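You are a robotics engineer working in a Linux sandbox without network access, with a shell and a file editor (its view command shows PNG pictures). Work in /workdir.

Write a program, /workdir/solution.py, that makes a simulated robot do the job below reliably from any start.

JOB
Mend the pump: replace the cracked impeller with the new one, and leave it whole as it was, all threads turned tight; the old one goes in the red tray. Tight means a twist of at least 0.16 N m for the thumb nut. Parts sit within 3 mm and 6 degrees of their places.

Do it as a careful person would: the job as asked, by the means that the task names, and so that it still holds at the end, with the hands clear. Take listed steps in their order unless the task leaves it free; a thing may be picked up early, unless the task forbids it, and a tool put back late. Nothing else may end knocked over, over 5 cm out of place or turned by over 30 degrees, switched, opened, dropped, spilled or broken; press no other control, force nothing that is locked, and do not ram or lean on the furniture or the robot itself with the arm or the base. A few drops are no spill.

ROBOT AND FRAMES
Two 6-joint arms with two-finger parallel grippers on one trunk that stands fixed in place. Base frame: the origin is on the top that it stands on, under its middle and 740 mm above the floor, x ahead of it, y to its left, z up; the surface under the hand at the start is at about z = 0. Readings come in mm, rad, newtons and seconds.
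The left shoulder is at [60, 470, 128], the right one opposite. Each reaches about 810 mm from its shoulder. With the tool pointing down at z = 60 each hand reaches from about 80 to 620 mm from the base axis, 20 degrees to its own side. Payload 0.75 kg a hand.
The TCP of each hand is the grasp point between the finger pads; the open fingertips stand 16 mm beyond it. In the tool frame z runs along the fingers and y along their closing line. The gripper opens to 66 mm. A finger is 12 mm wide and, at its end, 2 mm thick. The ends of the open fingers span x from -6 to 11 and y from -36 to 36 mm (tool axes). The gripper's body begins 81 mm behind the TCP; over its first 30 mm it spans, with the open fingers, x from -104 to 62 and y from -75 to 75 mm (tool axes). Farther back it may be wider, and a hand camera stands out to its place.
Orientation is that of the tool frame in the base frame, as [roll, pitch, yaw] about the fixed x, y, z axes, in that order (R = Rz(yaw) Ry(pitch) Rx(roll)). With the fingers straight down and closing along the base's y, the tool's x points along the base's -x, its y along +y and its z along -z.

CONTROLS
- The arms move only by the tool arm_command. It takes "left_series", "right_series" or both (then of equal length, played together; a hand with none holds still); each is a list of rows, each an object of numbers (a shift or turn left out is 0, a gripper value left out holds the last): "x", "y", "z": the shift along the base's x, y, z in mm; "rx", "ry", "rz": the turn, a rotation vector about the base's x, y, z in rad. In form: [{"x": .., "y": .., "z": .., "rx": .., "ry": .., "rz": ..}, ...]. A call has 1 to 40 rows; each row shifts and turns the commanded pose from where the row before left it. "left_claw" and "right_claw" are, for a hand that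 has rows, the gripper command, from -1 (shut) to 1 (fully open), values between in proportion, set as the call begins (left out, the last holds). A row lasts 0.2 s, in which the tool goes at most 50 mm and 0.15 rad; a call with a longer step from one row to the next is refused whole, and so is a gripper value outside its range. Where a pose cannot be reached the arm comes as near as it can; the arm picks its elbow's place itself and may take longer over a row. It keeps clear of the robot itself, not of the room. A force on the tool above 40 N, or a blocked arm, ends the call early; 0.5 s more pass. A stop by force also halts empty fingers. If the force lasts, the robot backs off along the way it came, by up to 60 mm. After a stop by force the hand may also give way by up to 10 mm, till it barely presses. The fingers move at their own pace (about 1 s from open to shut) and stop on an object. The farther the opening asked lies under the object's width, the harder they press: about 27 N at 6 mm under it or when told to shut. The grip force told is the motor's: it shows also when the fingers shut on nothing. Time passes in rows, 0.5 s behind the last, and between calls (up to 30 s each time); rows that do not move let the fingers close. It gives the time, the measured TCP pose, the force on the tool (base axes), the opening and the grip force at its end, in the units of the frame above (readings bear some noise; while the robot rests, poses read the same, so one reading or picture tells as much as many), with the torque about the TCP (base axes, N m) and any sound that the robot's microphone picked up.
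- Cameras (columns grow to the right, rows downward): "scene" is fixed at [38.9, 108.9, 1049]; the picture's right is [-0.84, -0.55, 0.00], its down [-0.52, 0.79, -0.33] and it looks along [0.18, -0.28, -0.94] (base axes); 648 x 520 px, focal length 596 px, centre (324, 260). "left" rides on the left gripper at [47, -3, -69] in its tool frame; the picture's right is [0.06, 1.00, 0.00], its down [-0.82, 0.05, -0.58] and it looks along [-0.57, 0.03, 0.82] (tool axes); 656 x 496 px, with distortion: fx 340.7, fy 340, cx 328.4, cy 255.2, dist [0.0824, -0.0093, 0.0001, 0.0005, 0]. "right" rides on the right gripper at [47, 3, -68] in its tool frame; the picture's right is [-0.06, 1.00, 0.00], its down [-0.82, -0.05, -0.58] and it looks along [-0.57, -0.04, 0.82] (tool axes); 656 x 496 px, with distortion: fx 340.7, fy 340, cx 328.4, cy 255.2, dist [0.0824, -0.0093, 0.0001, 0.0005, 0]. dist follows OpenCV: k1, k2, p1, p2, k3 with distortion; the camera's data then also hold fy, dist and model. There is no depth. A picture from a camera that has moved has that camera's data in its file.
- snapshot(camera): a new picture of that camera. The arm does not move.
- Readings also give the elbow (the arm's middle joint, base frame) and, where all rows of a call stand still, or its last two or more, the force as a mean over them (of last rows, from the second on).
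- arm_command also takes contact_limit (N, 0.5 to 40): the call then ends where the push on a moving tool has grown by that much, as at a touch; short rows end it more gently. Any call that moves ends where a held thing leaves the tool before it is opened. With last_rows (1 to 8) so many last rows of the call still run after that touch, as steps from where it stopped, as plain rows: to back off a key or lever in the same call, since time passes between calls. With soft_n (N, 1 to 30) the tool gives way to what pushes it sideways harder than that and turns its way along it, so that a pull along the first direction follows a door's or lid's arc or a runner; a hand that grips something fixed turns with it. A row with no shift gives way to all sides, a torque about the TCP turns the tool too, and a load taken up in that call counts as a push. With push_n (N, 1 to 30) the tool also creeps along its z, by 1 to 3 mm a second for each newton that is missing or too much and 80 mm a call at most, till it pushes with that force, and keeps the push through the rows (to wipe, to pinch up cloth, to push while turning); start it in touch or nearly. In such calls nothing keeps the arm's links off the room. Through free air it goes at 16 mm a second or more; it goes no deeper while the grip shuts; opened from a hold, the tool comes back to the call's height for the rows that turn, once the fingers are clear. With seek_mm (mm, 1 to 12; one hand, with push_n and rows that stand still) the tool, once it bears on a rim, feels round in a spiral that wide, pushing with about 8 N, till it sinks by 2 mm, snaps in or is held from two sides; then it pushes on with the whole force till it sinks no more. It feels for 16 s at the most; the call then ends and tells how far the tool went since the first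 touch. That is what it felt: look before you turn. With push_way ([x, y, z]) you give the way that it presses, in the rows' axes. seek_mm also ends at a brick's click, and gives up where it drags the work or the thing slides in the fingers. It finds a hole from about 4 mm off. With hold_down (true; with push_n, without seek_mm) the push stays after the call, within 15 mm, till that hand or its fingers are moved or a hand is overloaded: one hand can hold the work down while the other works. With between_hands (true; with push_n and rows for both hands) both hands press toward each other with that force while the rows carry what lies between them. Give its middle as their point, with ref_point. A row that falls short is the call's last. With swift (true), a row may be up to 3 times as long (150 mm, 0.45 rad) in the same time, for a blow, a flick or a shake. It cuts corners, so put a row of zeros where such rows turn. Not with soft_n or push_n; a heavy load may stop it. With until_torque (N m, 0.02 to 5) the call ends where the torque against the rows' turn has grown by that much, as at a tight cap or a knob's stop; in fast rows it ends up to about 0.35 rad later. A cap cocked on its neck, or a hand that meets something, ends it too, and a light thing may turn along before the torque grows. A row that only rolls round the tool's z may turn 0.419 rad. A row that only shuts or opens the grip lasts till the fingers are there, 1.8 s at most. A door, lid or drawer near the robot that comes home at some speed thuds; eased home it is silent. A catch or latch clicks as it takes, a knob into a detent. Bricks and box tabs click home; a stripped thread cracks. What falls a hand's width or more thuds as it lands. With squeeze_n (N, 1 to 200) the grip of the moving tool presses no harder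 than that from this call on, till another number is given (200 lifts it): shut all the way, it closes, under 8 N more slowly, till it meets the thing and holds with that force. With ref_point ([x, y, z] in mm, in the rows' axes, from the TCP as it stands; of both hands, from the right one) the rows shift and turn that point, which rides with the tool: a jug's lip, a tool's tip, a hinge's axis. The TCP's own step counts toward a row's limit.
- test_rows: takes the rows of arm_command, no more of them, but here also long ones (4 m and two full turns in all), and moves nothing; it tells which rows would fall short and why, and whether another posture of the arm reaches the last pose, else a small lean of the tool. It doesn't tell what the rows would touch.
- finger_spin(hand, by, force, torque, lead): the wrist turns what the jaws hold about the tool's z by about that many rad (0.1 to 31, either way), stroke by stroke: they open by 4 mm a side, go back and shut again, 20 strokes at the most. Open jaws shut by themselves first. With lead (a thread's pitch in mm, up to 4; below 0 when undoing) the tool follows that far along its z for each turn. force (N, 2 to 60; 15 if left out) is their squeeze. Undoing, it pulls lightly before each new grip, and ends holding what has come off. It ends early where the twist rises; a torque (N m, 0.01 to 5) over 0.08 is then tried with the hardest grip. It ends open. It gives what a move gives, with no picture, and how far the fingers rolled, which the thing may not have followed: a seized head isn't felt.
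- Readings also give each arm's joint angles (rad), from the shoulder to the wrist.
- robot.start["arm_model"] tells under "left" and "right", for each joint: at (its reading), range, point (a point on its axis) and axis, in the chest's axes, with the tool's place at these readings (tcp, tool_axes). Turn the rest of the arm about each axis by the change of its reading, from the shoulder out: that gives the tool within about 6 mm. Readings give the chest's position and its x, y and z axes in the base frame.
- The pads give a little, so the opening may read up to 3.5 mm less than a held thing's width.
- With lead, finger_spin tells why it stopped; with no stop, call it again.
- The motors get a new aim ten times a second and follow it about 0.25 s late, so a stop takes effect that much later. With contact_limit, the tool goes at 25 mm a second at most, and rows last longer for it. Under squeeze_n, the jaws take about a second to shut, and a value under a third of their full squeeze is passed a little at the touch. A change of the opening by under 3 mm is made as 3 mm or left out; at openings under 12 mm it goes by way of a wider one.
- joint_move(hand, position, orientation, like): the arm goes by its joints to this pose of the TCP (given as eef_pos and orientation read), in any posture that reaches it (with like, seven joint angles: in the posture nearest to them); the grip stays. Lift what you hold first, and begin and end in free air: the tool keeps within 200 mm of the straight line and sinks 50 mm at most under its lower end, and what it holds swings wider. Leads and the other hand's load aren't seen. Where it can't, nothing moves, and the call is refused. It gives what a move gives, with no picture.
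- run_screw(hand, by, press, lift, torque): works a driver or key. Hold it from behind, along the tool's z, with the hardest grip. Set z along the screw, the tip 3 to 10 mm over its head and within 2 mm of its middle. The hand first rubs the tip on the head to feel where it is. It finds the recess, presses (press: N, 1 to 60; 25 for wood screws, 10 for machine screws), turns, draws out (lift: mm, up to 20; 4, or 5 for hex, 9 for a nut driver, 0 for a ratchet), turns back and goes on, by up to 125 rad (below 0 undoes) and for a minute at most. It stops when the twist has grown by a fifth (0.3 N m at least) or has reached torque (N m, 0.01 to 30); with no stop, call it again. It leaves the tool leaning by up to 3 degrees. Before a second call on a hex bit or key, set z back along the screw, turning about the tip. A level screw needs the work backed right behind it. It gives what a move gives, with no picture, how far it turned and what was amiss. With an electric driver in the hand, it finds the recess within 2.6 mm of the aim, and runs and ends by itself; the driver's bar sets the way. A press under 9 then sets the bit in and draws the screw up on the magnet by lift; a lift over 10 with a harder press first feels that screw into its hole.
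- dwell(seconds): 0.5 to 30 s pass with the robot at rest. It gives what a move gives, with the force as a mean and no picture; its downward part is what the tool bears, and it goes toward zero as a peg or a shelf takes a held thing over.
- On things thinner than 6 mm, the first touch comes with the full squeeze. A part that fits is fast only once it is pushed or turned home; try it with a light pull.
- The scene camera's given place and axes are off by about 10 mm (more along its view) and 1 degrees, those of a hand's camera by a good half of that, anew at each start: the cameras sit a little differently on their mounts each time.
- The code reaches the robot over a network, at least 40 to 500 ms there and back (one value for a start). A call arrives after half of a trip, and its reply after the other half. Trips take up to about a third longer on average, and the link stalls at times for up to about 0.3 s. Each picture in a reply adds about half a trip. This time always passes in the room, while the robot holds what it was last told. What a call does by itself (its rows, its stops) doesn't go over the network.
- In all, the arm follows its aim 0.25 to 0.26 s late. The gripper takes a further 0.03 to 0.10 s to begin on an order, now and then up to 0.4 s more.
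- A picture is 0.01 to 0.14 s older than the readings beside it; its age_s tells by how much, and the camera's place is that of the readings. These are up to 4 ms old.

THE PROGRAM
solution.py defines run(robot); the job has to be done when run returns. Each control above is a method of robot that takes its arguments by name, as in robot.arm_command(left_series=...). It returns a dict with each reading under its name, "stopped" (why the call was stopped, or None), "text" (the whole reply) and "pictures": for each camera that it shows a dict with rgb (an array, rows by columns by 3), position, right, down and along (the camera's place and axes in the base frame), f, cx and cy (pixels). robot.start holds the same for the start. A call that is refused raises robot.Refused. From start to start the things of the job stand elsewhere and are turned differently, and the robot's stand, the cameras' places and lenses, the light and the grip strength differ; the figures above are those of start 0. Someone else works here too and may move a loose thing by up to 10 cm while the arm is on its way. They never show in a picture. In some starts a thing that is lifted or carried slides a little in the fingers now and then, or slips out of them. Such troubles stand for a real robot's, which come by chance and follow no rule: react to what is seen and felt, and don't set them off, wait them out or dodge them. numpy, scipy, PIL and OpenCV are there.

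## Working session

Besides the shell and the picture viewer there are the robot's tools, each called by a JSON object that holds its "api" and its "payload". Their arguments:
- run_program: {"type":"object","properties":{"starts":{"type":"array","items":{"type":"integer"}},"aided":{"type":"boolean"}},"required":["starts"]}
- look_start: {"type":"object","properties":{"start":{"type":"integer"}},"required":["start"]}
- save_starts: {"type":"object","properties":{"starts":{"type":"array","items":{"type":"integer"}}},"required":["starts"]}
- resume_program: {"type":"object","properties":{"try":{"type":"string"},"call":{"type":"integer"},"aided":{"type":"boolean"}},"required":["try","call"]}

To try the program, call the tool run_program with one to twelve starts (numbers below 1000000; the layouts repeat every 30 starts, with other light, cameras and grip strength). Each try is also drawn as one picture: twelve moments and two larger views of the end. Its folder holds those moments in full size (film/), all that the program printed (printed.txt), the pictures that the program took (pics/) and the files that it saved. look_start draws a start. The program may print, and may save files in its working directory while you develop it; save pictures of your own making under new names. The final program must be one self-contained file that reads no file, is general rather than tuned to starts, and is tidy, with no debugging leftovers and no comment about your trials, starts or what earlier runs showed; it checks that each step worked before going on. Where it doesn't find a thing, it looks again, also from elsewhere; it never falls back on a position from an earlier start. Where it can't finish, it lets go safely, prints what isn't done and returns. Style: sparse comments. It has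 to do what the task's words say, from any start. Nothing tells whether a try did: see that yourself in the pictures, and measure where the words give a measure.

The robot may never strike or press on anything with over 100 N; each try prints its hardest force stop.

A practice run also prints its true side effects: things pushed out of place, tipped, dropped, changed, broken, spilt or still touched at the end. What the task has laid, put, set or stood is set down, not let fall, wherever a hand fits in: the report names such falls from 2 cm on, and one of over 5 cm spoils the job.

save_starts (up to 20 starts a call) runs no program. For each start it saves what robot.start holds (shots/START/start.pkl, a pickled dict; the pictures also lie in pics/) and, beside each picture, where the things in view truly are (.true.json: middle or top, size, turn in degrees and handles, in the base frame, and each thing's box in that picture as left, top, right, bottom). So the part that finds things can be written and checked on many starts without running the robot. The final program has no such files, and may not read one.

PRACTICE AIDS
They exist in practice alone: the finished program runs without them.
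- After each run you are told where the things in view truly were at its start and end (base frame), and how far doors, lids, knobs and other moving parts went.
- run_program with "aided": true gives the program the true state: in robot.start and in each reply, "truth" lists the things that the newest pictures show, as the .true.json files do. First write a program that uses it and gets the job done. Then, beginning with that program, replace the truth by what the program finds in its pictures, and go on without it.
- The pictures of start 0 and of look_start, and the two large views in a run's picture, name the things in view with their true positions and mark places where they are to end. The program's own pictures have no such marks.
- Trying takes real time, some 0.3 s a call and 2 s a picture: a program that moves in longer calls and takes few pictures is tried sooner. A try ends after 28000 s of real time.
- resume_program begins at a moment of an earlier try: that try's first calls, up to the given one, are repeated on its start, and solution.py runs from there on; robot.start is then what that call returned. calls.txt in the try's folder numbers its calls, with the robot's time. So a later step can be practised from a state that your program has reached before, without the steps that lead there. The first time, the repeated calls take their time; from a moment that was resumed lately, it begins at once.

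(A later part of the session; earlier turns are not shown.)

```bash
cd /workdir && sed -n 1,420p dev/src/d_job.py
```

```text
# ---------------------------------------------------------------- the job

STILL = 1e-3
HOVER = 7.
TIGHT = .3
NUT_STIFFNESS = .55
TRIES = 6
LOOKOUTS = [(140, 240), (290, 240), (290, 100), (140, 100), (130, 380), (290, 380)]


class Part:
    """A part of the pump. While fitted it stands rise mm over its seat; while loose it is at T."""

    def __init__(self, name, shape, colour, seat, pin, grip, width, fitted=True):
        self.name, self.shape, self.colour, self.seat = name, shape, colour, pose(seat)
        self.pin, self.grip, self.width = pin, grip, width
        corners = np.concatenate([solid.corners for solid in shape])
        self.height, self.radius = corners[:, 2].max(), np.hypot(*corners[:, :2].T).max()
        self.share = .1 if shape is COVER else .3
        self.fitted, self.rise, self.T, self.floor = fitted, 0., None, 0.


class Job:
    def __init__(self, robot):
        self.robot = robot
        self.arms = [Arm(robot, side) for side in ('left', 'right')]
        self.nuts = [Part('thumb nut', NUT, 'black', [x, 0, 78], STUD_TOP, 33, 25.3) for x in (-STUD_X, STUD_X)]
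        self.cover = Part('cover', COVER, 'blue', [0, 0, 72], STUD_TOP, 57, 20.9)
        self.cap = Part('shaft cap', CAP, 'green', [0, 0, 89], SHAFT_TOP, 19, 13.6)
        self.old = Part('cracked impeller', IMPELLER, 'brown', [0, 0, 57.5], SHAFT_TOP, 35, 12.8)
        self.new = Part('new impeller', IMPELLER, 'blue', [0, 0, 57.5], SHAFT_TOP, 35, 12.8, fitted=False)
        self.new.floor = TRAY_FLOOR
        self.parts = [*self.nuts, self.cover, self.cap, self.old, self.new]
        self.todo = [('take off', part) for part in (*self.nuts, self.cover, self.cap)] + [('discard', self.old)]
        self.todo += [('fit', part) for part in (self.new, self.cap, self.cover, *self.nuts)]
        self.pump = self.tray = self.spares = None
        self.free = np.zeros(GRID.shape[:2])
        self.scene_shift, self.epoch, self.tries = np.zeros(3), 0, 0

    # ---- looking

    def assembly(self, without=None):
        shape = list(PUMP)
        for part in [*self.nuts, self.cover] if self.cover.fitted else self.parts:
            if part.fitted and part is not without:
                shape += moved(part.shape, raised(part.seat, part.rise))
        return shape

    def loose(self, but):
        return [part for part in self.parts if part is not but and not part.fitted and part.T is not None]

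    def top(self):
        return max(solid.corners[:, 2].max() for solid in self.assembly())

    def place(self, part):
        return self.pump @ raised(part.seat, part.rise) if part.fitted else part.T

    def scene(self):
        for arm in self.arms:
            arm.rest()
        picture = Picture(self.robot.snapshot(camera='scene')['pictures']['scene'])
        picture.pose = pose(self.scene_shift) @ picture.pose
        return picture

    def chart(self, picture, weight):
        seen, table = picture.plan('table')
        self.free = np.clip(self.free + weight * np.where(table, 1, -1. * seen), -2, 2)

    def spot_pump(self, picture, places, radius):
        shape = self.assembly()
        for place in places:
            guesses = [pose([*place[:2], 0], rz(a)) for a in np.radians(np.arange(0, 360, 12))]
            guesses = picture.seek(shape, guesses, radius, 8, level=True)
            score, T = picture.best(shape, guesses, (10, 10, 10, .03, .03, .15), pose(UP * 60))
            if score > .35:
                score, T = picture.best(shape, [T, T @ pose(R=rz(np.pi))], (10, 10, 20, .04, .04, .15), pose(UP * 60))
            if score > .6 and abs(T[2, 3]) < 50 and tilt(T) < .2:
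                return T

    def view(self, arm, p, height, roll=0.):
        """Take the hand camera to where it has a good view of p on the table."""
        T = arm.facing([*p[:2], height], roll) @ pose([.2 * height, 0, 0])
        T = pose(unit(T[:3, 3] * [1, 1, 0]) * max(140 - np.hypot(*T[:2, 3]), 0)) @ T
        arm.travel(arm.within_reach(T), min(height, self.cruise(arm)))

    def find_pump(self, arm):
        """Look for the pump from high up, first where it is thought to be."""
        known = [] if self.pump is None else [self.pump[:3, 3]]
        for place in known + [(200, 0), (170, 140), (170, -140), (320, 0)]:
            self.view(arm, place, 250)
            picture = arm.picture()
            arm.calibrate(picture)
            around = picture.ground([(u, v) for v in (130, 270) for u in (330, 170, 490)], 60)
            T = self.spot_pump(picture, [place, *around], 110)
            if T is not None:
                self.epoch += 1
                self.pump = T
                return self.look(arm, picture=picture)
        raise Trouble('the pump is not to be seen')

    def survey(self):
        scene = self.scene()
        spotted = self.pump = self.spot_pump(scene, [(210, 10), (210, 150), (210, -150)], 130)
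        known = None
        for arm in sorted(self.arms, key=lambda a: a.distance(spotted[:3, 3]) if spotted is not None else 0):
            arm.calibrate(arm.picture())
            self.clear_for(arm)
            pictures = [self.find_pump(arm)]
            for roll in (1.2, -1.2):
                self.view(arm, self.pump[:3, 3], 180, roll)
                picture = arm.picture()
                arm.calibrate(picture)
                pictures.append(self.look(arm, picture=picture))
            if known is None:
                known = self.pump
            else:
                arm.shift = arm.shift + (known - self.pump)[:3, 3] * [1, 1, 0]
                self.pump = pose(arm.shift) @ self.pump
            for picture in pictures:
                picture.pose = arm.at(picture.joints) @ arm.camera
                self.chart(picture, .6)
        if spotted is not None:
            self.scene_shift = (known - spotted)[:3, 3]
            scene.pose = pose(self.scene_shift) @ scene.pose
        self.chart(scene, 1)
        self.tray = scene.tray()
        self.new.T = next(iter(self.match(scene, self.new, self.candidates(scene, self.new), 12)), None)

    def look(self, arm, focus=None, picture=None):
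        """Measure the pump, and any part in the hand, with the hand camera."""
        picture = picture or arm.picture()
        if arm.part:
            self.check_hold(arm, picture)
        shape, pivot = self.assembly(), pose(UP * 80) if focus is None else raised(focus.seat, 15)
        for radius, turns, count in ((40, [0], 2), (200, np.arange(-.6, .61, .15), 6)):
            guesses = picture.seek(shape, [self.pump @ pose(R=rz(a)) for a in turns], radius, count, level=count > 2)
            score, T = picture.best(shape, [self.pump] + guesses, (6, 6, 6, .04, .04, .1), pivot, (12, 8, 5, 3, 3))
            if score > .5:
                break
        else:
            raise Trouble('the pump is not where it was')
        seen = inv(arm.at()) @ T
        if len(arm.sights) < 3 or abs(T[2, 3]) < 5 and tilt(T) < .04:
            arm.learn(self.epoch, T)
        self.pump = arm.at() @ seen
        return arm.place(picture)

    def measure(self, picture, part, rises):
        """How high a part stands over its seat, or None if it is not on the pump."""
        guesses = [self.pump @ raised(part.seat, rise) for rise in rises]
        rest = blank(moved(self.assembly(part), inv(raised(part.seat, np.mean(rises)))))
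        score, T = picture.best(part.shape + rest, guesses, (.6, .6, 3, .003, .003, .01), pose(), (8, 4, 3))
        if score > .5:
            return (inv(self.pump @ part.seat) @ T)[2, 3]

    def check_hold(self, arm, picture):
        """Measure how the held part sits between the fingers."""
        part, tool = arm.part, arm.at()
        if abs(arm.opening - part.width) > 4:
            raise Trouble(f'the {part.name} is not in the fingers')
        picture.screen = moved(fingers(arm.opening, 64.), inv(arm.camera))
        pivot = inv(arm.hold) @ pose(PAD)
        spread = (3, .7, 3, .01, .01 if part is self.cap else .03, .03)
        score, T = picture.fit(part.shape, tool @ arm.hold, spread, pivot, (8, 5, 3, 3))
        if score < .7:
            guesses = [tool @ arm.hold @ pivot @ pose([x, 0, z], turn([0, a, 0])) @ inv(pivot)
                       for x in (-4, 0, 4) for z in (0, 5) for a in (-.2, 0, .2)]
            other = picture.best(part.shape, guesses, spread, pivot, (8, 5, 3, 3))
            if other[0] > score + .1:
                score, T = other
        if score > .5:
            arm.hold = inv(tool) @ T
        arm.place(picture)

    def match(self, picture, part, starts, radius):
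        """Poses near these at which the picture shows the part standing, the best first."""
        turns = np.arange(-.6, .61, .15) if part is self.cover else [0]
        spread = (6, 6, 2.5, .008, .008, .1 if part is self.cover else STILL)
        fits = []
        for start in starts:
            guesses = picture.seek(part.shape, [start @ pose(R=rz(a)) for a in turns], radius, 2, level=True)
            for guess in [start] + guesses:
                score, T = picture.fit(part.shape, guess, spread, pose(UP * part.height / 2))
                share = picture.share(part.colour, part.shape, T)
                sure = score > (.42 if share > .9 else .55) and share > part.share
                if sure and all(apart(T, other.T) > 18 for other in self.loose(part)):
                    fits.append((score + share / 2, T))
        return [T for _, T in sorted(fits, key=lambda fit: -fit[0])]

    def candidates(self, picture, part):
        """Where patches of the part's colour are, the likeliest first."""
        area = part.radius * max(part.radius, part.height / 2)
        places = picture.blobs(part.colour, part.floor + part.height / 3, .6 * part.share * area, 8 * area)
        last = part.T if part.T is not None else pose([150, 0, 0])
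        places = [pose([*p[:2], part.floor], rz(yaw(last))) for p in places if 20 < p[0] < 450 and abs(p[1]) < 430]
        places = [T for T in places if apart(T, self.pump) > 60]
        return sorted(places, key=lambda T: apart(T, last) / 1000 - picture.share(part.colour, part.shape, T))[:6]

    def locate(self, arm, part):
        """Measure a loose part with the hand camera; returns the picture if it shows the part."""
        picture = arm.picture()
        found = (self.match(picture, part, [pose([*part.T[:2, 3], part.floor], rz(yaw(part.T)))], 60)
                 or self.match(picture, part, self.candidates(picture, part), 40))
        if found:
            part.T = found[0]
            return picture

    def tour(self, places, arms, height=170):
        """Take a hand camera to each of these places in turn and then all over the table."""
        stops = [(min(arms, key=lambda arm: arm.distance(p)), p) for p in places]
        for arm in sorted(arms, key=lambda arm: arm.resting):
            side = np.sign(arm.shoulder[1])
            stops += [(arm, np.array([x, side * y, 0])) for x, y in LOOKOUTS]
        for arm, p in stops:
            if arm.distance(p) < 620:
                self.clear_for(arm)
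                self.view(arm, p, height)
                yield arm, p

    def search(self, part):
        """Look for a loose part where it was, then where the scene camera suggests, then all over."""
        def hints():
            if part.T is not None:
                yield [part.T[:3, 3]], 1
            yield [T[:3, 3] for T in self.candidates(self.scene(), part)[:3]], None

        for places, most in hints():
            for arm, p in itertools.islice(self.tour(places, self.arms), most):
                part.T = pose([*p[:2], part.floor], np.eye(3) if part.T is None else part.T[:3, :3])
                if self.locate(arm, part):
                    return
        raise Trouble(f'the {part.name} is not to be seen')

    def find_tray(self, arms):
        for arm, _ in self.tour([] if self.tray is None else [self.tray[:3, 3]], arms):
            tray = arm.picture().tray()
            if tray is not None:
                self.tray = tray
                return
        raise Trouble('the red tray is not to be seen')

    def room(self, part):
        """For each cell of the grid, how much bare table a part would have around it there."""
        free = cv2.morphologyEx(np.uint8(self.free > 0), cv2.MORPH_CLOSE, np.ones((3, 3), np.uint8))
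        rooms = [cv2.distanceTransform(free, cv2.DIST_L2, 5) * CELL, far(self.pump) - 90, far(pose()) - 95,
                 GRID[..., 0] - 30] + [far(T) - 95 for T in (self.tray, self.new.T) if T is not None]
        room = np.minimum.reduce(rooms) - part.radius / 2
        for other in self.loose(part):
            room = np.minimum(room, far(other.T) - other.radius - part.radius)
        return room

    def free_spot(self, arm, part):
        """A bare place on the table with room for the hand."""
        room, reach = self.room(part), far(pose(arm.shoulder))
        score = np.minimum(room, 55) - .06 * far(self.pump) - .15 * np.maximum(GRID[..., 0] - 300, 0)
        score[(reach < 200) | (reach > 510) | (room < 15)] = -np.inf
        if score.max() == -np.inf:
            raise Trouble(f'there is no room for the {part.name}')
        return pose([*GRID[np.unravel_index(score.argmax(), score.shape)], 0])

    # ---- handling

    def clear_for(self, arm):
        for other in self.arms:
            if other is not arm:
                other.rest()

    def cruise(self, arm):
        return self.top() + 14 + (arm.part.grip if arm.part else 18)

    def grip_pose(self, arm, part, roll, lean=0.):
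        return arm.facing(apply(self.place(part), UP * part.grip) - PAD, roll, lean) @ pose(-PAD)

    def cover_roll(self, arm, T, near):
        """The roll at which the fingers close along the cover's length."""
        roll = yaw(T) + np.pi / 2 - arm.heading(T[:3, 3])
        return near + wrap(2 * (roll - near)) / 2

    def holding(self, arm, T, roll=None):
        """The tool pose that stands the held part upright at T; given a roll, turned as that needs."""
        tool = pose(T[:3, 3], rz(yaw(T))) @ inv(arm.hold)
        if roll is None:
            return tool
        return pose(T[:3, 3], rz(yaw(T) + roll - arm.roll_of(tool))) @ inv(arm.hold)

    def sight(self, arm, part):
        """Measure the part that the hand is about to grip."""
        if not part.fitted:
            picture = self.locate(arm, part)
            if not picture:
                raise Trouble(f'the {part.name} is not where it was')
            return picture
        picture = self.look(arm, part)
        rise = self.measure(picture, part, [part.rise])
        if rise is not None and (part not in self.nuts or abs(rise - part.rise) > 1.6):
            part.rise += .6 * (rise - part.rise)
        return picture

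    def roomy_roll(self, arm, picture, part):
        """The roll at which the fingers come down clear of whatever stands beside a round part."""
        points = np.array([(x, side * (arm.opening / 2 + y), 16 - back) for back in (0, 8, 16, 24) for side in (-1, 1)
                           for x in np.linspace(-4 - .36 * back, 10 + .2 * back, 4) for y in (0, 2 + .22 * back, 4 + .45 * back)])
        costs = {}
        for roll in (0, .4, -.4, .8, -.8, 1.2, -1.2, 1.57, -1.57):
            blocked, unseen = picture.clutter(apply(self.grip_pose(arm, part, roll), points), moved(part.shape, part.T))
            costs[roll] = blocked + .15 * unseen + .05 * abs(roll)
            if roll == 0 and blocked < .03:
                break
        return min(costs, key=costs.get)

    def approach(self, arm, part, roll=0., lean=0.):
        """Bring the open fingers round a part."""
        def goal():
            turned = self.cover_roll(arm, self.place(part), roll) if part is self.cover else roll
            return self.grip_pose(arm, part, turned, lean)

        def above():
            return arm.within_reach(raised(goal(), 45 if part.fitted else 85 - part.grip / 2))

        arm.travel(above(), self.cruise(arm), **arm.jaws(part.width + 13))
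        for again in range(3):
            picture = self.sight(arm, part)
            if not (part.fitted or part is self.cover or lean > .04 or roll):
                roll = self.roomy_roll(arm, picture, part)
            miss = arm.error(above())
            if np.hypot(*miss[:2]) < 12 and abs(miss[5]) < .3:
                break
            arm.travel(above(), 0)
        arm.move(raised(goal(), 24))
        arm.settle(raised(goal(), 24), side=2.5, height=5, tries=2)
        arm.move(goal(), 25, contact_limit=14)
        for _ in range(3):
            self.sight(arm, part)
            miss = arm.error(goal())
            if np.hypot(*miss[:2]) > 7:
                break
            arm.settle(goal(), side=1., lean=.02)
            if np.linalg.norm(miss[:3]) < 4:
                return arm.relax()
        raise Trouble(f'the hand does not get round the {part.name}')

    def grip(self, arm, part):
        arm.open_to(0)
        self.epoch += part.fitted
        if abs(arm.opening - part.width) > 3:
            raise Trouble(f'the fingers missed the {part.name}')
        self.claim(arm, part)

    def claim(self, arm, part):
        T = self.place(part)
        hold = inv(arm.at()) @ pose(T[:3, 3], rz(yaw(T)))
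        hold[:3, :3] = swing(hold[:3, 2], unit(hold[:3, 2] * [1, 0, 1])) @ hold[:3, :3]
        hold[1, 3] = 0
        arm.part, arm.hold = part, hold

    def lift(self, arm, part):
        """Draw the gripped part straight up and make sure that it came, and nothing else."""
        gripped, fitted, part.T = arm.at(), part.fitted, self.place(part)
        rise = max(part.pin + HOVER - part.T[2, 3], 0) if fitted else 25
        part.fitted = False
        if fitted and part is self.cap:
            arm.tug(18 + 7 * self.tries)
        else:
            arm.move(raised(gripped, rise), 35, free=not fitted)
        if not fitted:
            return self.check_hold(arm, arm.picture())
        self.epoch += 1
        pump = self.pump
        if arm.push > -6.5:
            self.look(arm, part)
        if arm.push <= -6.5 or self.pump[2, 3] > 6:
            arm.move(gripped, 20, free=False)
            self.release(arm)
            part.fitted, self.pump = True, pump
            raise Trouble(f'the pump comes up with the {part.name}')

    def reach_for(self, arm, part):
        """Grip a part in a way that suits its place on the pump."""
        hover = arm.facing([*self.pump[:2, 3], part.pin + HOVER + part.grip])
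        roll, lean = 0., arm.lean_for(hover)[0] * (part not in (self.cover, *self.nuts))
        if part is self.cover and not part.fitted:
            turned = yaw(part.T) - arm.heading(part.T[:3, 3]) - yaw(self.pump) + arm.heading(self.pump[:3, 3])
            roll = wrap(self.cover_roll(arm, self.pump, 0.) + turned)
            roll -= np.pi * np.sign(roll) * (abs(roll) > 2.4)
        self.approach(arm, part, roll, lean)
        self.grip(arm, part)

    def take(self, arm, part):
        if arm.part is not part:
            (self.unscrew if part.fitted and part in self.nuts else self.reach_for)(arm, part)
            self.lift(arm, part)

    def release(self, arm):
        part, arm.part = arm.part, None
        part.T = arm.at() @ arm.hold
        arm.relax()
        arm.open_to(part.width + 13)

    def carry(self, arm, spot, height):
        """Bring the held part over a spot; returns the picture that shows it still in the hand."""
        roll = np.clip(arm.q[ROLL], -1.6, 1.6) if arm.part is self.cover else 0.
        arm.travel(arm.within_reach(self.holding(arm, raised(spot, height), roll)), self.cruise(arm))
        picture = arm.picture()
        self.check_hold(arm, picture)
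        return picture

    def set_down(self, arm, spot):
        part, roll = arm.part, arm.roll_of(arm.at())
        arm.move(self.holding(arm, raised(spot, 8), roll))
        touch = arm.push + 3.5
        arm.move(self.holding(arm, raised(spot, -1), roll), 25, free=False)
        self.press(arm, touch, 4)
        self.release(arm)
        part.floor = spot[2, 3]
        arm.move(raised(arm.at(), 35))
        if not self.locate(arm, part):
            raise Trouble(f'the {part.name} does not stand where it was put')
```

```bash
cd /workdir && sed -n 421,900p dev/src/d_job.py
```

```text
    def park(self, arm):
        for _ in range(4):
            spot = self.free_spot(arm, arm.part)
            self.chart(self.carry(arm, spot, 70), 2)
            if self.room(arm.part).flat[far(spot).argmin()] > 12:
                return self.set_down(arm, spot)
        raise Trouble(f'there is no room for the {arm.part.name}')

    def held_rise(self, arm):
        return (inv(self.pump @ arm.part.seat) @ arm.at() @ arm.hold)[2, 3]

    def insert(self, arm, part):
        """Start the held part on its shaft or studs."""
        entry = part.pin - part.seat[2, 3]

        def goal(rise, aside=(0, 0, 0)):
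            T = self.pump @ pose(aside) @ raised(part.seat, rise)
            return self.holding(arm, T, None if part is self.cover else 0.)

        arm.travel(arm.within_reach(goal(entry + 25)), self.cruise(arm))
        for aside in ((0, 0, 0), (0, 0, 0), (1.3, 0, 0), (-1.3, 0, 0), (0, 1.3, 0), (0, -1.3, 0)):
            for _ in range(4):
                self.look(arm, part)
                poised, tip = arm.poised(goal(entry, aside), HOVER), arm.hold[:3, 3]
                miss = arm.error(poised, tip)
                if np.hypot(*miss[:2]) < .9 and abs(miss[2]) < 3.5 and abs(miss[3:5]).max() < .025:
                    break
                if np.linalg.norm(miss[:3]) > 8:
                    arm.move(poised, 45)
                arm.settle(poised, tip, side=.7, height=3, lean=.02, spin=.01 if part is self.cover else .1)
            self.epoch += 1
            touch = max(arm.push, 0) + 7
            arm.dip(self.held_rise(arm) - entry + 2)
            for _ in range(8):
                if self.held_rise(arm) < entry - 5 or arm.push > touch:
                    break
                arm.dip(3)
            self.look(arm, part)
            if self.held_rise(arm) < entry - 4:
                part.fitted, part.rise = True, self.held_rise(arm)
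                return
            arm.move(goal(entry + HOVER + 3), 35, free=False)
        raise Trouble(f'the {part.name} does not go on')

    def press(self, arm, force, most):
        for _ in range(most):
            if arm.push > force:
                return
            arm.dip(np.clip((force + 1 - arm.push) / 1.6, 2, 5))

    def clicked_on(self, arm):
        """A light pull tells whether the cap holds."""
        height = arm.at()[2, 3]
        arm.relax()
        for _ in range(6):
            arm.dip(-1.5)
            if arm.push < -5 or arm.at()[2, 3] > height + 3.5:
                break
        return arm.push < -5

    def push_home(self, arm, part):
        if self.held_rise(arm) > 6:
            arm.move(raised(arm.at(), -self.held_rise(arm)), 25, free=False)
        self.press(arm, 15 if part is self.cap else 7, 8)
        if part is self.cap:
            holds = self.clicked_on(arm)
            self.press(arm, 12 if holds else 22, 10)
            if not holds:
                if not self.clicked_on(arm):
                    self.release(arm)
                    raise Trouble('the cap does not click on')
                self.press(arm, 12, 10)
        elif self.held_rise(arm) > 4:
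            part.rise = self.held_rise(arm)
            self.lift(arm, part)
            raise Trouble(f'the {part.name} sticks')
        part.rise = 0.
        self.release(arm)
        arm.move(raised(arm.at(), 25), 45)
        rise = self.measure(self.look(arm, part), part, [0, 3, 6, 9])
        part.rise = rise or 0.
        if rise is None or rise > 2.2:
            raise Trouble(f'the {part.name} is not on its seat')

    # ---- threads

    def sweep(self, arm, nut):
        """The range of roll for strokes; next to the trunk the hand's long side must not face it."""
        p = self.place(nut)[:3, 3]
        if np.hypot(*(p - arm.shift)[:2]) > 130:
            return -ROLL_LIMIT, ROLL_LIMIT
        inward = wrap(np.arctan2(-p[1], -p[0]) - arm.heading(p))
        return (inward + .7, ROLL_LIMIT) if inward < 0 else (-ROLL_LIMIT, inward - .7)

    def regrip(self, arm, nut, roll):
        arm.roll_to(roll, wait=2, **arm.jaws(nut.width + 10))
        self.epoch += 1
        self.sight(arm, nut)
        goal = self.grip_pose(arm, nut, arm.roll_of(arm.at()))
        miss = arm.error(goal)
        if np.linalg.norm(miss[:3]) > 8:
            raise Trouble('the pump has moved under the hand')
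        if np.hypot(*miss[:2]) > 1.5 or abs(miss[2]) > 2.5 or abs(miss[3:5]).max() > .04:
            arm.settle(goal, side=1., spin=.5)
            arm.relax()

    def stroke(self, arm, nut, to, **options):
        start = arm.q[ROLL]
        arm.roll_to(to, **options)
        if abs(arm.opening - nut.width) > 3:
            raise Trouble('the fingers lost the thumb nut')
        nut.rise = np.clip(nut.rise + (arm.q[ROLL] - start) / (2 * np.pi) * PITCH, 0, THREAD)

    def bear_down(self, arm, force=11):
        """Hold the pump to the table through the gripped nut, so that it does not turn along."""
        arm.open_to(0)
        self.press(arm, force, 4)

    def unscrew(self, arm, nut):
        low, high = self.sweep(arm, nut)
        self.approach(arm, nut, low)
        if nut.rise < 1:
            self.bear_down(arm)
            self.stroke(arm, nut, low + 1., pace=.12)
            arm.relax()
        for _ in range(int(100 / (high - low))):
            self.stroke(arm, nut, high, wait=2, **arm.jaws(nut.width - 7))
            if nut.rise >= THREAD:
                gripped = arm.at()
                arm.move(raised(gripped, 5), 20, free=False)
                rise = self.measure(self.look(arm, nut), nut, [THREAD, THREAD + 3, THREAD + 6])
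                if rise is not None and rise > THREAD + 1.2:
                    nut.rise = rise
                    return self.claim(arm, nut)
                arm.move(gripped, 20, free=False)
                arm.relax()
            self.regrip(arm, nut, low)
        raise Trouble('the thumb nut does not come off')

    def tighten(self, arm, nut, low):
        """Turn on by short steps, feeling the twist; tells whether the nut got tight before the stroke's end."""
        self.bear_down(arm)
        while arm.aim[ROLL] > low + .1:
            step = .4 if arm.twist < .1 else np.clip((TIGHT + .03 - arm.twist) / NUT_STIFFNESS, .08, .25)
            self.stroke(arm, nut, max(arm.aim[ROLL] - step, low), pace=.2)
            if arm.twist > TIGHT:
                return True
            self.press(arm, 7, 2)
        arm.relax()
        return False

    def screw(self, arm, nut):
        """Run a nut down its stud and tighten it."""
        low, high = self.sweep(arm, nut)
        for _ in range(int(110 / (high - low))):
            self.regrip(arm, nut, high)
            easy = (nut.rise - .45) / PITCH * 2 * np.pi
            if easy > .5:
                self.bear_down(arm, 7)
                self.stroke(arm, nut, max(high - easy, low))
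                arm.relax()
            if easy < high - low - 2 and self.tighten(arm, nut, low):
                nut.rise = 0.
                return
        raise Trouble('the thumb nut does not get tight')

    # ---- steps

    def arm_for(self, action, part):
        for arm in self.arms:
            if arm.part is part:
                return arm
        if action == 'discard':
            self.find_tray(self.arms)
        if not part.fitted and part.T is None:
            self.search(part)
        ends = [self.place(part), self.tray if action == 'discard' else self.pump @ part.seat]
        return min(self.arms, key=lambda arm: max(arm.distance(T[:3, 3]) for T in ends))

    def take_off(self, arm, part):
        self.take(arm, part)
        self.park(arm)

    def discard(self, arm, part):
        self.take(arm, part)
        self.find_tray([arm])
        self.carry(arm, self.tray, 45)
        self.set_down(arm, raised(self.tray, TRAY_FLOOR))

    def fit(self, arm, part):
        if not part.fitted:
            self.take(arm, part)
            self.insert(arm, part)
        elif part in self.nuts:
            self.approach(arm, part, self.sweep(arm, part)[1])
        else:
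            self.reach_for(arm, part)
        if part not in self.nuts:
            return self.push_home(arm, part)
        if arm.part:
            self.press(arm, 6, 4)
            arm.part, part.rise = None, THREAD
            self.stroke(arm, part, self.sweep(arm, part)[0])
            arm.relax()
        self.screw(arm, part)
        arm.relax()
        arm.open_to(part.width + 10)
        arm.move(raised(arm.at(), 35), 45)
        rise = self.measure(self.look(arm, part), part, [0, 2, 4])
        if rise is None or rise > 1.5:
            part.rise = rise or 0.
            raise Trouble('the thumb nut is not down on the cover')

    def back_off(self, arm):
        """Get clear, keeping hold of a loose part only."""
        part = arm.part
        if part and (part.fitted or abs(arm.opening - part.width) > 4):
            arm.part, part.T = None, arm.at() @ arm.hold
        arm.relax()
        if not arm.part and arm.opening < 30:
            arm.open_to(max(arm.opening + 10, 24))
        arm.move(arm.within_reach(raised(arm.at(), max(self.cruise(arm) - arm.at()[2, 3], 10))), 50, free=False)
        if arm.adrift:
            arm.jump(arm.q)

    def recover(self, part):
        """After a trouble: get clear, then find the pump or the part anew."""
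        for arm in self.arms:
            if not arm.resting:
                self.back_off(arm)
                if part.fitted or arm.part:
                    self.find_pump(arm)
        if not part.fitted and not any(arm.part for arm in self.arms):
            self.search(part)

    def perform(self, action, part):
        for self.tries in range(TRIES):
            try:
                if self.tries:
                    self.recover(part)
                arm = self.arm_for(action, part)
                self.clear_for(arm)
                return getattr(self, action.replace(' ', '_'))(arm, part)
            except (Trouble, self.robot.Refused) as trouble:
                print(f'Trouble: {trouble}.')
        raise Trouble(f'could not {action} the {part.name}')

    def work(self):
        if self.pump is None:
            self.survey()
        while self.todo:
            self.perform(*self.todo[0])
            del self.todo[0]

    def withdraw(self):
        """Put down whatever is held and take the hands away."""
        for arm in self.arms:
            if self.todo and self.pump is not None and not arm.resting:
                with suppress(Trouble, self.robot.Refused):
                    self.back_off(arm)
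                    if arm.part:
                        self.park(arm)
            with suppress(Trouble, self.robot.Refused):
                arm.rest()


def run(robot):
    job = Job(robot)
    try:
        job.work()
    except (Trouble, robot.Refused) as trouble:
        print(f'Stopped: {trouble}. Not done:', ', '.join(f'{action} the {part.name}' for action, part in job.todo))
    job.withdraw()
```

```bash
cd /workdir && cat dev/harness.py && cat dev/build.py && cat dev/lv.py && cat dev/sh.sh && cat dev/ed.py && cat dev/x1.py && nproc && free -g
```

```text
import pickle,time,traceback,copy,sys,shutil
import numpy as np
import main
from main import *
np.set_printoptions(precision=1,suppress=True,linewidth=220)
def state(o): return {k:v for k,v in vars(o).items() if k!='robot'}
Arm.__getstate__=state; Job.__getstate__=state
class Rec:
    def __init__(s,robot):
        s.r=robot; s.start=robot.start; s.Refused=robot.Refused; s.n=0; s.truth=robot.start.get('truth'); s.t=robot.start['time_s']; s.job=None; s.log=[]
    def __getattr__(s,k):
        f=getattr(s.r,k)
        def g(**kw):
            try: r=f(**kw)
            except s.r.Refused as e: s.n+=1; P('REFUSED',k,e); raise
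            s.n+=1; s.t=r.get('time_s',s.t)
            if k=='snapshot':
                s.truth=r.get('truth'); j=s.job; fr=j.free; j.free=None
                s.log.append(dict(n=s.n,cam=kw['camera'],job=pickle.dumps(j),truth=s.truth,fits=[],data={a:b for a,b in r['pictures'][kw['camera']].items() if a!='rgb'},stack=[x.name for x in traceback.extract_stack() if 'main' in x.filename])); j.free=fr
            odd=[l[:200] for l in r['text'].split('\n') if l.strip() and not l.startswith(('left_','right_','chest','time_s','stops so far','left joints allow','right joints allow'))]
            odd=[l for l in odd if k!='snapshot' or 'heard' in l]
            if odd: P('!!',k,odd)
            return r
        return g
R=None
def P(*a):
    with open('log.txt','a') as f: print('%3d %4.0f'%(R.n,R.t),*a,file=f)
def both(*a): P('##',*a); print(R.n,*a,flush=True)
main.print=both
def tr(*names): return ' '.join('%s%s/%d/%d'%(t['name'][:7].replace(' ','_'),[int(v) for v in t['centre']],t['yaw'],t['tilt']) for t in (R.truth or []) if 'tilt' in t and any(n in t['name'] for n in names)).replace(', ',',')
def key(part): return {'thumb nut':'nut','cover':'cover','shaft cap':'cap','cracked impeller':'cracked','new impeller':'new'}[part.name]
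def hook(cls,name,after=None,before=None):
    f=getattr(cls,name)
    def g(self,*a,**k):
        if before: before(self,*a,**k)
        r=f(self,*a,**k)
        if after: after(self,r,*a,**k)
        return r
    setattr(cls,name,g)
LAST=[0.]
def on_best(self,r,shape,*a,**k):
    LAST[0]=r[0]
    if R.log and r[1] is not None: R.log[-1]['fits'].append((r[0],self.outline(shape,inv(self.pose)@r[1])[1].astype(np.float32)))
def on_match(self,r,picture,part,*a,**k):
    if r:
        sc=picture.fit(part.shape,r[0],[.01]*6,pose(),(3,))[0]; on_best(picture,(sc,r[0]),part.shape)
        P('   match',part.name,r[0][:3,3],'yaw %.0f sc %.2f share %.2f'%(np.degrees(yaw(r[0])),sc,picture.share(part.colour,part.shape,r[0])),tr(key(part)))
    else: P('   match',part.name,'NONE',tr(key(part)))
def hold(a): return 'hold %s tilt %.1f'%(a.hold[:3,3],np.degrees(np.arctan2(a.hold[0,2],-a.hold[2,2])))
def install():
    hook(Picture,'best',on_best)
    hook(Job,'match',on_match)
    hook(Job,'look',lambda s,r,arm,*a,**k:P('   look',arm.side[0],'sc %.2f'%LAST[0],s.pump[:3,3],'yaw %.1f tilt %.1f'%tuple(np.degrees([yaw(s.pump),tilt(s.pump)])),'tcp',arm.at()[:3,3],tr('drain')))
    hook(Job,'measure',lambda s,r,pic,part,*a:P('   measure',part.name,'sc %.2f'%LAST[0],r if r is None else round(r,2),'believed %.2f'%part.rise,tr(key(part))))
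    hook(Job,'check_hold',lambda s,r,arm,*a:P('   check_hold sc %.2f'%LAST[0],hold(arm),'op',arm.opening,tr(key(arm.part))))
    hook(Arm,'calibrate',lambda s,r,*a:P('   calibrate',s.side,'%.2f'%r,s.camera[:3,3],np.degrees(Rotation.from_matrix(s.camera[:3,:3]).as_euler('xyz')),'offset',np.degrees(s.offset)))
    N=[0]
    def pre_settle(s,T,point=PAD,**k): N[0]=R.n,s.error(T,point)
    hook(Arm,'settle',lambda s,r,T,point=PAD,**k:R.n>N[0][0] and P('   settle %d'%(R.n-N[0][0]),N[0][1]*[1,1,1,57,57,57],'->',s.error(T,point)*[1,1,1,57,57,57]),pre_settle)
    for name in('dip','tug'):
        hook(Arm,name,lambda s,r,dz,name=name,**k:P('   %s %.1f z %.1f push %.1f op %.1f'%(name,dz,s.at()[2,3],s.push,s.opening)))
    for name in('move','travel'):
        hook(Arm,name,lambda s,r,T,*a,name=name,**k:P('   %s'%name,T[:3,3],'err',s.error(T)*[1,1,1,57,57,57],'push %.1f'%s.push))
    hook(Arm,'roll_to',lambda s,r,a,**k:P('   roll %.2f at %.2f twist %.2f push %.1f op %.1f'%(a,s.q[ROLL],s.twist,s.push,s.opening)))
    for name in('find_pump','approach','grip','lift','release','set_down','find_tray','insert','search','unscrew','screw','bear_down','scene','carry','back_off','push_home','tighten','recover'):
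        if hasattr(Job,name): hook(Job,name,before=lambda s,*a,name=name,**k:P(' ',name))
    hook(Job,'roomy_roll',lambda s,r,*a:P('   roomy',r))
    hook(Job,'free_spot',lambda s,r,*a:P('  spot',r[:2,3]))
    def checkpoint(s,action,part):
        P('== %s %s'%(action,part.name)); pickle.dump(s,open('state%d.pkl'%R.n,'wb')); pickle.dump(R.log,open('looks.pkl','wb'))
        if R.left is not None:
            R.left-=1
            if R.left<0: raise KeyboardInterrupt
    hook(Job,'perform',before=checkpoint)
def run(robot,resume=None,n=0,steps=None,script=None):
    global R
    first=R is None
    R=Rec(robot); R.left=steps
    if first: install()
    shutil.copy('/workdir/dev/main.py','main_used.py')
    if resume:
        import glob
        job=pickle.load(open(glob.glob('/workdir/runs/%s/state%d.pkl'%(resume,n))[0],'rb')); R.n=n
        job.robot=R; job.todo=[t for t in job.todo if t[0]!='tighten']
        for a in job.arms: a.robot=R; vars(a).setdefault('adrift',False)
    else: job=Job(R)
    R.job=job; t=time.time()
    try:
        if script: exec(open('/workdir/dev/'+script).read(),dict(globals(),job=job,R=R))
        else: type(main.run)(main.run.__code__,dict(vars(main),Job=lambda robot:job))(R)
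    except KeyboardInterrupt: pass
    except Exception: both(traceback.format_exc()[-700:])
    finally:
        pickle.dump(R.log,open('looks.pkl','wb')); pickle.dump(job,open('state%d.pkl'%R.n,'wb'))
        both('end; real %.0f s, pictures %d'%(time.time()-t,len(R.log)),'todo',len(job.todo))
import sys,glob
src=''.join(open(f).read() for f in sorted(glob.glob('/workdir/dev/src/*.py')))
open('/workdir/dev/main.py','w').write(src)
mode=sys.argv[1] if len(sys.argv)>1 else 'none'
if mode=='clean': open('/workdir/solution.py','w').write(src)
elif mode=='dev':
    open('/workdir/solution.py','w').write("import sys\nsys.path.insert(0,'/workdir/dev')\nimport harness\ndef run(robot): harness.run(robot,%s)\n"%','.join(sys.argv[2:]))
import sys,pickle,glob;sys.path.insert(0,'/workdir/dev')
from harness import *
from sheet import sheet
def folder(run):
    a=str(run).split('.'); return glob.glob('/workdir/runs/%03d_start%s'%(int(a[0]),a[1] if len(a)>1 else '*'))[0]
import functools,os
@functools.cache
def looks(run):
    L=pickle.load(open(folder(run)+'/looks.pkl','rb')); F=sorted(glob.glob(folder(run)+'/pics/*.png'),key=lambda f:int(os.path.basename(f).split('_')[0]))[-len(L):]
    for l,f in zip(L,F): l['file']=f; assert l['cam'] in f
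    return {l['n']:l for l in L}
def rgb(run,l): return cv2.imread(l['file'])[:,:,::-1]
def restore(run,n):
    l=looks(run)[n]; job=pickle.loads(l['job']); pic=Picture(dict(l['data'],rgb=rgb(run,l))); arm=None
    if l['cam']!='scene':
        arm=job.arms[l['cam']=='right']; pic.joints=arm.q; arm.place(pic)
    return job,arm,pic,l
if __name__=='__main__':
    run=sys.argv[1]; L=looks(run)
    if len(sys.argv)==2: print([(n,l['stack'][-3]) for n,l in L.items()]); sys.exit()
    cols,scale=int(sys.argv[2]),float(sys.argv[3]); ns=[]
    for a in sys.argv[4:]:
        if '-' in a: lo,hi=map(int,a.split('-')); ns+=[n for n in L if lo<=n<=hi]
        else: ns.append(int(a))
    ims=[]
    for n in ns:
        im=cv2.resize(np.ascontiguousarray(rgb(run,L[n])[:,:,::-1]),None,fx=scale,fy=scale,interpolation=cv2.INTER_AREA if scale<1 else cv2.INTER_CUBIC)
        for (sc,uv),c in zip(L[n]['fits'],[(0,255,0),(255,0,255),(0,255,255),(0,0,255),(255,255,0)]*9):
            for p in ((uv+.5)*scale-.5).round().astype(int): im[min(p[1],im.shape[0]-1),min(p[0],im.shape[1]-1)]=c
        ims.append(im)
    sheet(ims,'/workdir/dev/a.png',cols,1,['%d %s'%(n,' '.join('%.2f'%f[0] for f in L[n]['fits'])) for n in ns])
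show () 
{ 
    awk -v a=$2 -v b=$3 '$1>=a && $1<=b' runs/$1/log.txt | cut -c1-${4:-150};
    echo
}
def edit(p,pairs):
    p='/workdir/dev/src/'+p; s=open(p).read()
    for a,b in pairs:
        if isinstance(a,tuple):
            i=s.index(a[0]); j=s.index(a[1],i) if a[1] else len(s); s=s[:i]+b+s[j:]
        else:
            assert s.count(a)==1,(s.count(a),a); s=s.replace(a,b)
    open(p,'w').write(s)
arm=job.arms[0]; cap=job.cap
def say(s):
    arm.picture(); P('##',s,'z %.1f push %.1f tw %.2f op %.1f'%(arm.at()[2,3],arm.push,arm.twist,arm.opening),tr('drain','cap'))
heard=[]
f=R.r.arm_command
def spy(**k):
    r=f(**k); heard.extend(w for w in ('pop','snap') if w in r['text']); return r
class Spy:
    def __getattr__(s,k): return spy if k=='arm_command' else getattr(rob,k)
rob=R.r; R.r=Spy()

for rep in range(3):
    job.reach_for(arm,cap); say('gripped')
    for d in (.02,.04,.07,.11):
      for ax in ((1,0,0),(0,1,0)):
        if heard[-1:]==['pop']: break
        T=arm.at(); q=arm.q; c=pose([0,0,12])
        A,B=(arm.ik(T@c@pose(R=turn(np.array(ax)*d*s))@inv(c),q) for s in (1,-1))
        arm.follow([(q+A)/2,A,A,q,B,B,q],free=False); arm.relax(); say('tilt %s %.3f'%(ax,d))
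    if heard[-1:]!=['pop']:
        for dz in (40,70,110):
            arm.relax(); arm.dip(-.1)
            arm.read(R.arm_command(left_series=[dict(z=dz),dict(z=-dz*.7)],swift=True)); say('swift %d'%dz)
            if arm.push>-5: break
            arm.read(R.arm_command(left_series=[dict(z=-dz*.3/8)]*8)); arm.dip(12)
        break
    arm.relax(); job.press(arm,15,8); say('pressed')
    job.release(arm); arm.move(raised(arm.at(),30))
2
               total        used        free      shared  buff/cache   available
Mem:               3           0           3           0           0           3
Swap:              0           0           0
```

```bash
cd /workdir && ls runs/024_start68 | head -40 && ls runs/024_start68/film && for r in 025 026 027 028 029 030; do echo == $r; head -c 2500 runs/${r}_start68/printed.txt; done
```

```text
calls.txt
film
film.png
log.txt
looks.pkl
main_used.py
pics
printed.txt
solution.py
state109.pkl
state129.pkl
state18.pkl
state232.pkl
state63.pkl
00_0s.png
01_18s.png
02_48s.png
03_68s.png
04_94s.png
05_120s.png
06_155s.png
07_189s.png
08_232s.png
09_276s.png
10_344s.png
11_396s.png
== 025
137 gripped z 105.5 push -0.2 tw 0.02 op 13.0 drain_p[249,12,49]/-89/0 shaft_c[244,12,96]/-89/0
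144 pulled z 109.8 push -1.9 tw 0.01 op 13.0 drain_p[249,12,49]/-89/0 shaft_c[243,12,100]/-90/0
144 end; real 20 s, pictures 4 todo 7
== 026
176 end; real 82 s, pictures 16 todo 7
== 027
Traceback (most recent call last):
  File "/workdir/dev/harness.py", line 89, in run
    if script: exec(open('/workdir/dev/'+script).read(),dict(globals(),job=job,R=R))
               ~~~~^^^^^^^^^^^^^^^^^^^^^^^^^^^^^^^^^^^^^^^^^^^^^^^^^^^^^^^^^^^^^^^^^
  File "<string>", line 10, in <module>
  File "/workdir/dev/harness.py", line 36, in g
    r=f(self,*a,**k)
  File "/workdir/dev/main.py", line 1123, in release
    part.T = arm.at() @ arm.hold
    ^^^^^^
AttributeError: 'NoneType' object has no attribute 'T' and no __dict__ for setting new attributes
150 end; real 40 s, pictures 5 todo 7
== 028
203 end; real 145 s, pictures 15 todo 7
== 029
205 end; real 143 s, pictures 22 todo 7
== 030
219 end; real 223 s, pictures 24 todo 7
```

```bash
cd /workdir && for r in 025 026 028 029 030; do echo == $r; grep -E '##|!!' runs/${r}_start68/log.txt | cut -c1-170; done; grep -h 'heard' runs/02[24]*/log.txt | sed -E 's/^ *[0-9]+ +[0-9]+ //' | cut -c1-120 | sort | uniq -c | sort -rn | head -20
```

```text
== 025
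137  266 ## gripped z 105.5 push -0.2 tw 0.02 op 13.0 drain_p[249,12,49]/-89/0 shaft_c[244,12,96]/-89/0
138  267 !! arm_command ['heard: pop']
144  271 ## pulled z 109.8 push -1.9 tw 0.01 op 13.0 drain_p[249,12,49]/-89/0 shaft_c[243,12,100]/-90/0
144  271 ## end; real 20 s, pictures 4 todo 7
== 026
140  269 !! arm_command ['heard: pop']
142  270 ## wait z 109.5 push -0.2 tw -0.02 op 13.5 drain_p[249,12,49]/-89/0 shaft_c[244,12,97]/-89/0
144  272 ## wait z 109.8 push -1.2 tw 0.00 op 13.5 drain_p[249,12,49]/-89/0 shaft_c[244,12,97]/-89/0
146  273 ## wait z 110.0 push -0.2 tw 0.00 op 13.5 drain_p[249,12,49]/-89/0 shaft_c[244,12,97]/-89/0
149  277 !! arm_command ['heard: snap']
151  277 ## pressed z 108.2 push 15.3 tw 0.00 op 13.5 drain_p[249,12,49]/-89/0 shaft_c[244,12,96]/-89/1
155  282 ## released z 107.4 push 0.1 tw 0.03 op 26.5 drain_p[249,12,49]/-89/0 shaft_c[244,12,96]/-89/0
158  286 ## wait z 106.8 push 0.2 tw -0.01 op 13.0 drain_p[249,12,49]/-89/0 shaft_c[244,12,96]/-89/1
160  288 ## wait z 106.8 push -0.3 tw 0.00 op 13.0 drain_p[249,12,49]/-89/0 shaft_c[244,12,96]/-90/1
164  290 ## pulled z 107.0 push -7.0 tw -0.01 op 13.0 drain_p[249,13,49]/-89/0 shaft_c[244,13,96]/-91/1
166  293 ## roll z 107.5 push -7.3 tw -0.05 op 13.0 drain_p[250,13,50]/-92/1 shaft_c[244,14,97]/-92/1
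168  295 ## wrist pitch z 107.9 push -6.8 tw -0.01 op 13.0 drain_p[248,14,50]/-91/1 shaft_c[244,14,97]/-92/1
170  297 ## wrist yaw z 108.3 push -6.8 tw -0.07 op 13.0 drain_p[249,15,50]/-92/1 shaft_c[245,14,98]/-92/1
172  300 ## base z 108.7 push -7.1 tw 0.01 op 13.0 drain_p[251,14,51]/-91/1 shaft_c[246,13,98]/-91/1
174  301 ## hang z 109.4 push -9.2 tw -0.01 op 13.0 drain_p[249,15,51]/-91/1 shaft_c[245,14,98]/-91/1
176  306 ## hang z 110.7 push -8.8 tw -0.05 op 13.0 drain_p[249,15,52]/-91/1 shaft_c[245,14,99]/-91/1
176  306 ## end; real 82 s, pictures 16 todo 7
== 028
138  268 ## wait z 106.7 push 2.0 tw 0.03 op 13.0 drain_p[249,12,49]/-89/0 shaft_c[244,12,96]/-89/0
145  273 ## pressed z 106.5 push 6.2 tw 0.02 op 13.0 drain_p[249,12,49]/-89/0 shaft_c[244,12,96]/-90/0
150  280 ## regrip z 106.3 push 1.0 tw -0.03 op 13.0 drain_p[249,12,49]/-89/0 shaft_c[244,12,96]/-90/0
155  286 ## regrip z 106.2 push 1.2 tw 0.01 op 13.0 drain_p[249,12,49]/-89/0 shaft_c[244,12,96]/-91/0
157  289 !! arm_command ['heard: pop']
158  289 ## base z 105.6 push 0.6 tw -0.03 op 13.0 drain_p[249,12,49]/-88/0 shaft_c[244,12,95]/-90/1
163  295 ## wrist pitch z 106.6 push 0.6 tw -0.01 op 13.0 drain_p[251,9,49]/-89/0 shaft_c[245,10,96]/-90/1
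168  300 ## wrist yaw z 109.0 push -0.7 tw 0.01 op 13.0 drain_p[248,8,49]/-99/0 shaft_c[243,8,98]/-90/2
173  306 ## roll z 107.8 push 0.0 tw 0.03 op 13.0 drain_p[248,8,49]/-99/0 shaft_c[243,8,98]/-91/2
179  312 ## base z 107.7 push -1.2 tw 0.03 op 13.0 drain_p[248,8,49]/-99/0 shaft_c[243,8,97]/-91/2
185  318 ## wrist pitch z 107.8 push -0.1 tw 0.01 op 13.0 drain_p[249,4,49]/-99/0 shaft_c[244,6,97]/-90/3
191  324 ## wrist yaw z 109.9 push -1.5 tw -0.04 op 13.0 drain_p[252,8,49]/-99/0 shaft_c[247,8,99]/-90/3
197  331 ## roll z 108.3 push 0.0 tw -0.02 op 13.0 drain_p[252,8,49]/-99/0 shaft_c[247,8,98]/-91/3
203  336 ## swift 40 z 125.4 push 0.3 tw -0.01 op 13.0 drain_p[252,8,49]/-99/0 shaft_c[247,7,114]/-91/3
203  336 ## end; real 145 s, pictures 15 todo 7
== 029
140  269 !! arm_command ['heard: pop']
141  269 ## gripped z 108.8 push -0.1 tw -0.02 op 13.5 drain_p[249,12,49]/-89/0 shaft_c[244,12,96]/-89/0
145  274 !! arm_command ['heard: snap']
147  274 ## pressed z 108.4 push 17.1 tw -0.01 op 13.5 drain_p[249,12,49]/-89/0 shaft_c[244,12,96]/-88/1
158  287 ## gripped z 108.0 push 0.7 tw 0.00 op 13.5 drain_p[249,12,49]/-89/0 shaft_c[244,12,96]/-89/0
160  290 ## rock 0.010 z 108.2 push 0.6 tw -0.02 op 13.5 drain_p[249,12,49]/-89/0 shaft_c[244,12,96]/-89/0
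162  292 ## rock 0.015 z 108.2 push 0.2 tw 0.01 op 13.5 drain_p[249,12,49]/-89/0 shaft_c[244,12,96]/-89/0
164  294 ## rock 0.020 z 108.2 push 0.6 tw -0.04 op 13.5 drain_p[249,12,49]/-89/0 shaft_c[244,12,96]/-90/0
166  296 ## rock 0.030 z 108.1 push 0.2 tw 0.00 op 13.5 drain_p[249,12,49]/-89/0 shaft_c[244,12,96]/-90/0
168  298 ## rock 0.040 z 108.2 push -1.3 tw 0.01 op 13.5 drain_p[251,14,49]/-87/0 shaft_c[246,14,96]/-90/0
174  303 ## pressed z 107.9 push 15.3 tw 0.03 op 13.5 drain_p[250,14,49]/-87/0 shaft_c[245,14,96]/-90/1
185  316 ## gripped z 107.8 push 1.6 tw -0.02 op 13.5 drain_p[250,15,49]/-87/0 shaft_c[245,15,96]/-91/0
187  318 ## rock 0.010 z 107.8 push 1.8 tw -0.04 op 13.5 drain_p[250,15,49]/-87/0 shaft_c[245,15,96]/-90/0
189  320 ## rock 0.015 z 107.7 push 3.2 tw -0.02 op 13.5 drain_p[250,15,49]/-87/0 shaft_c[245,15,96]/-91/0
191  322 ## rock 0.020 z 107.7 push 4.2 tw 0.01 op 13.5 drain_p[250,15,49]/-87/0 shaft_c[245,15,96]/-91/0
193  324 ## rock 0.030 z 107.7 push -2.6 tw -0.01 op 13.5 drain_p[251,17,49]/-88/0 shaft_c[246,16,96]/-91/0
195  326 ## rock 0.040 z 107.7 push -1.5 tw -0.02 op 13.5 drain_p[251,17,49]/-86/0 shaft_c[245,17,96]/-90/0
202  332 ## pressed z 107.7 push 15.3 tw 0.02 op 13.5 drain_p[251,17,49]/-86/0 shaft_c[245,16,96]/-89/1
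205  336 ## end; real 143 s, pictures 22 todo 7
== 030
138  267 ## gripped z 106.4 push -0.1 tw -0.01 op 13.0 drain_p[249,12,49]/-89/0 shaft_c[244,12,96]/-89/0
141  270 ## tilt (1, 0, 0) 0.020 z 106.4 push -0.2 tw 0.05 op 13.0 drain_p[249,12,49]/-89/0 shaft_c[244,12,96]/-90/0
144  273 ## tilt (0, 1, 0) 0.020 z 106.3 push 2.5 tw -0.01 op 13.0 drain_p[248,13,49]/-89/0 shaft_c[243,13,96]/-89/0
147  276 ## tilt (1, 0, 0) 0.040 z 106.3 push -0.1 tw 0.03 op 13.0 drain_p[248,13,49]/-89/0 shaft_c[243,13,96]/-90/0
150  279 ## tilt (0, 1, 0) 0.040 z 106.4 push 4.9 tw 0.00 op 13.0 drain_p[248,14,49]/-89/0 shaft_c[243,14,96]/-90/0
153  282 ## tilt (1, 0, 0) 0.070 z 106.4 push -0.5 tw -0.02 op 13.0 drain_p[248,14,49]/-89/0 shaft_c[243,14,96]/-89/0
154  284 !! arm_command ['heard: pop']
156  285 ## tilt (0, 1, 0) 0.070 z 107.4 push 2.0 tw 0.01 op 13.0 drain_p[247,15,49]/-90/0 shaft_c[242,14,97]/-90/3
160  290 !! arm_command ['heard: snap']
162  290 ## pressed z 106.2 push 16.4 tw 0.02 op 13.0 drain_p[247,15,49]/-90/0 shaft_c[242,15,96]/-90/3
177  307 ## gripped z 107.3 push -0.4 tw -0.02 op 13.0 drain_p[247,15,49]/-90/0 shaft_c[242,15,96]/-90/0
180  310 ## tilt (1, 0, 0) 0.020 z 107.2 push 0.1 tw 0.00 op 13.0 drain_p[247,15,49]/-90/0 shaft_c[242,15,96]/-89/1
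183  313 ## tilt (0, 1, 0) 0.020 z 106.6 push -0.3 tw 0.01 op 13.0 drain_p[247,16,49]/-90/0 shaft_c[242,16,96]/-90/1
186  316 ## tilt (1, 0, 0) 0.040 z 106.6 push 0.6 tw 0.02 op 13.0 drain_p[247,16,49]/-91/0 shaft_c[242,16,96]/-90/1
189  319 ## tilt (0, 1, 0) 0.040 z 106.6 push 0.8 tw -0.02 op 13.0 drain_p[246,16,49]/-91/0 shaft_c[241,17,96]/-91/0
192  323 ## tilt (1, 0, 0) 0.070 z 106.6 push 0.0 tw -0.04 op 13.0 drain_p[247,16,49]/-91/0 shaft_c[241,16,96]/-90/0
195  326 ## tilt (0, 1, 0) 0.070 z 106.9 push 0.4 tw -0.01 op 13.0 drain_p[245,17,49]/-91/0 shaft_c[240,17,96]/-90/1
198  329 ## tilt (1, 0, 0) 0.110 z 106.2 push 3.1 tw 0.02 op 13.0 drain_p[244,18,49]/-92/0 shaft_c[239,18,96]/-90/1
201  332 ## tilt (0, 1, 0) 0.110 z 106.5 push 0.1 tw -0.02 op 13.0 drain_p[241,20,49]/-92/0 shaft_c[236,20,96]/-90/1
205  335 ## swift 40 z 118.5 push -6.8 tw -0.01 op 13.0 drain_p[241,19,60]/-91/1 shaft_c[237,19,107]/-89/1
211  342 ## swift 70 z 127.7 push -8.8 tw -0.03 op 13.0 drain_p[238,18,68]/-92/2 shaft_c[234,18,115]/-90/2
217  348 ## swift 110 z 134.7 push -8.1 tw -0.02 op 13.0 drain_p[237,20,75]/-94/2 shaft_c[233,20,122]/-92/2
219  352 ## end; real 223 s, pictures 24 todo 7
     11 !! arm_command ['heard: snap']
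     11 !! arm_command ['heard: pop']
      1 !! arm_command ['heard: thud']
```

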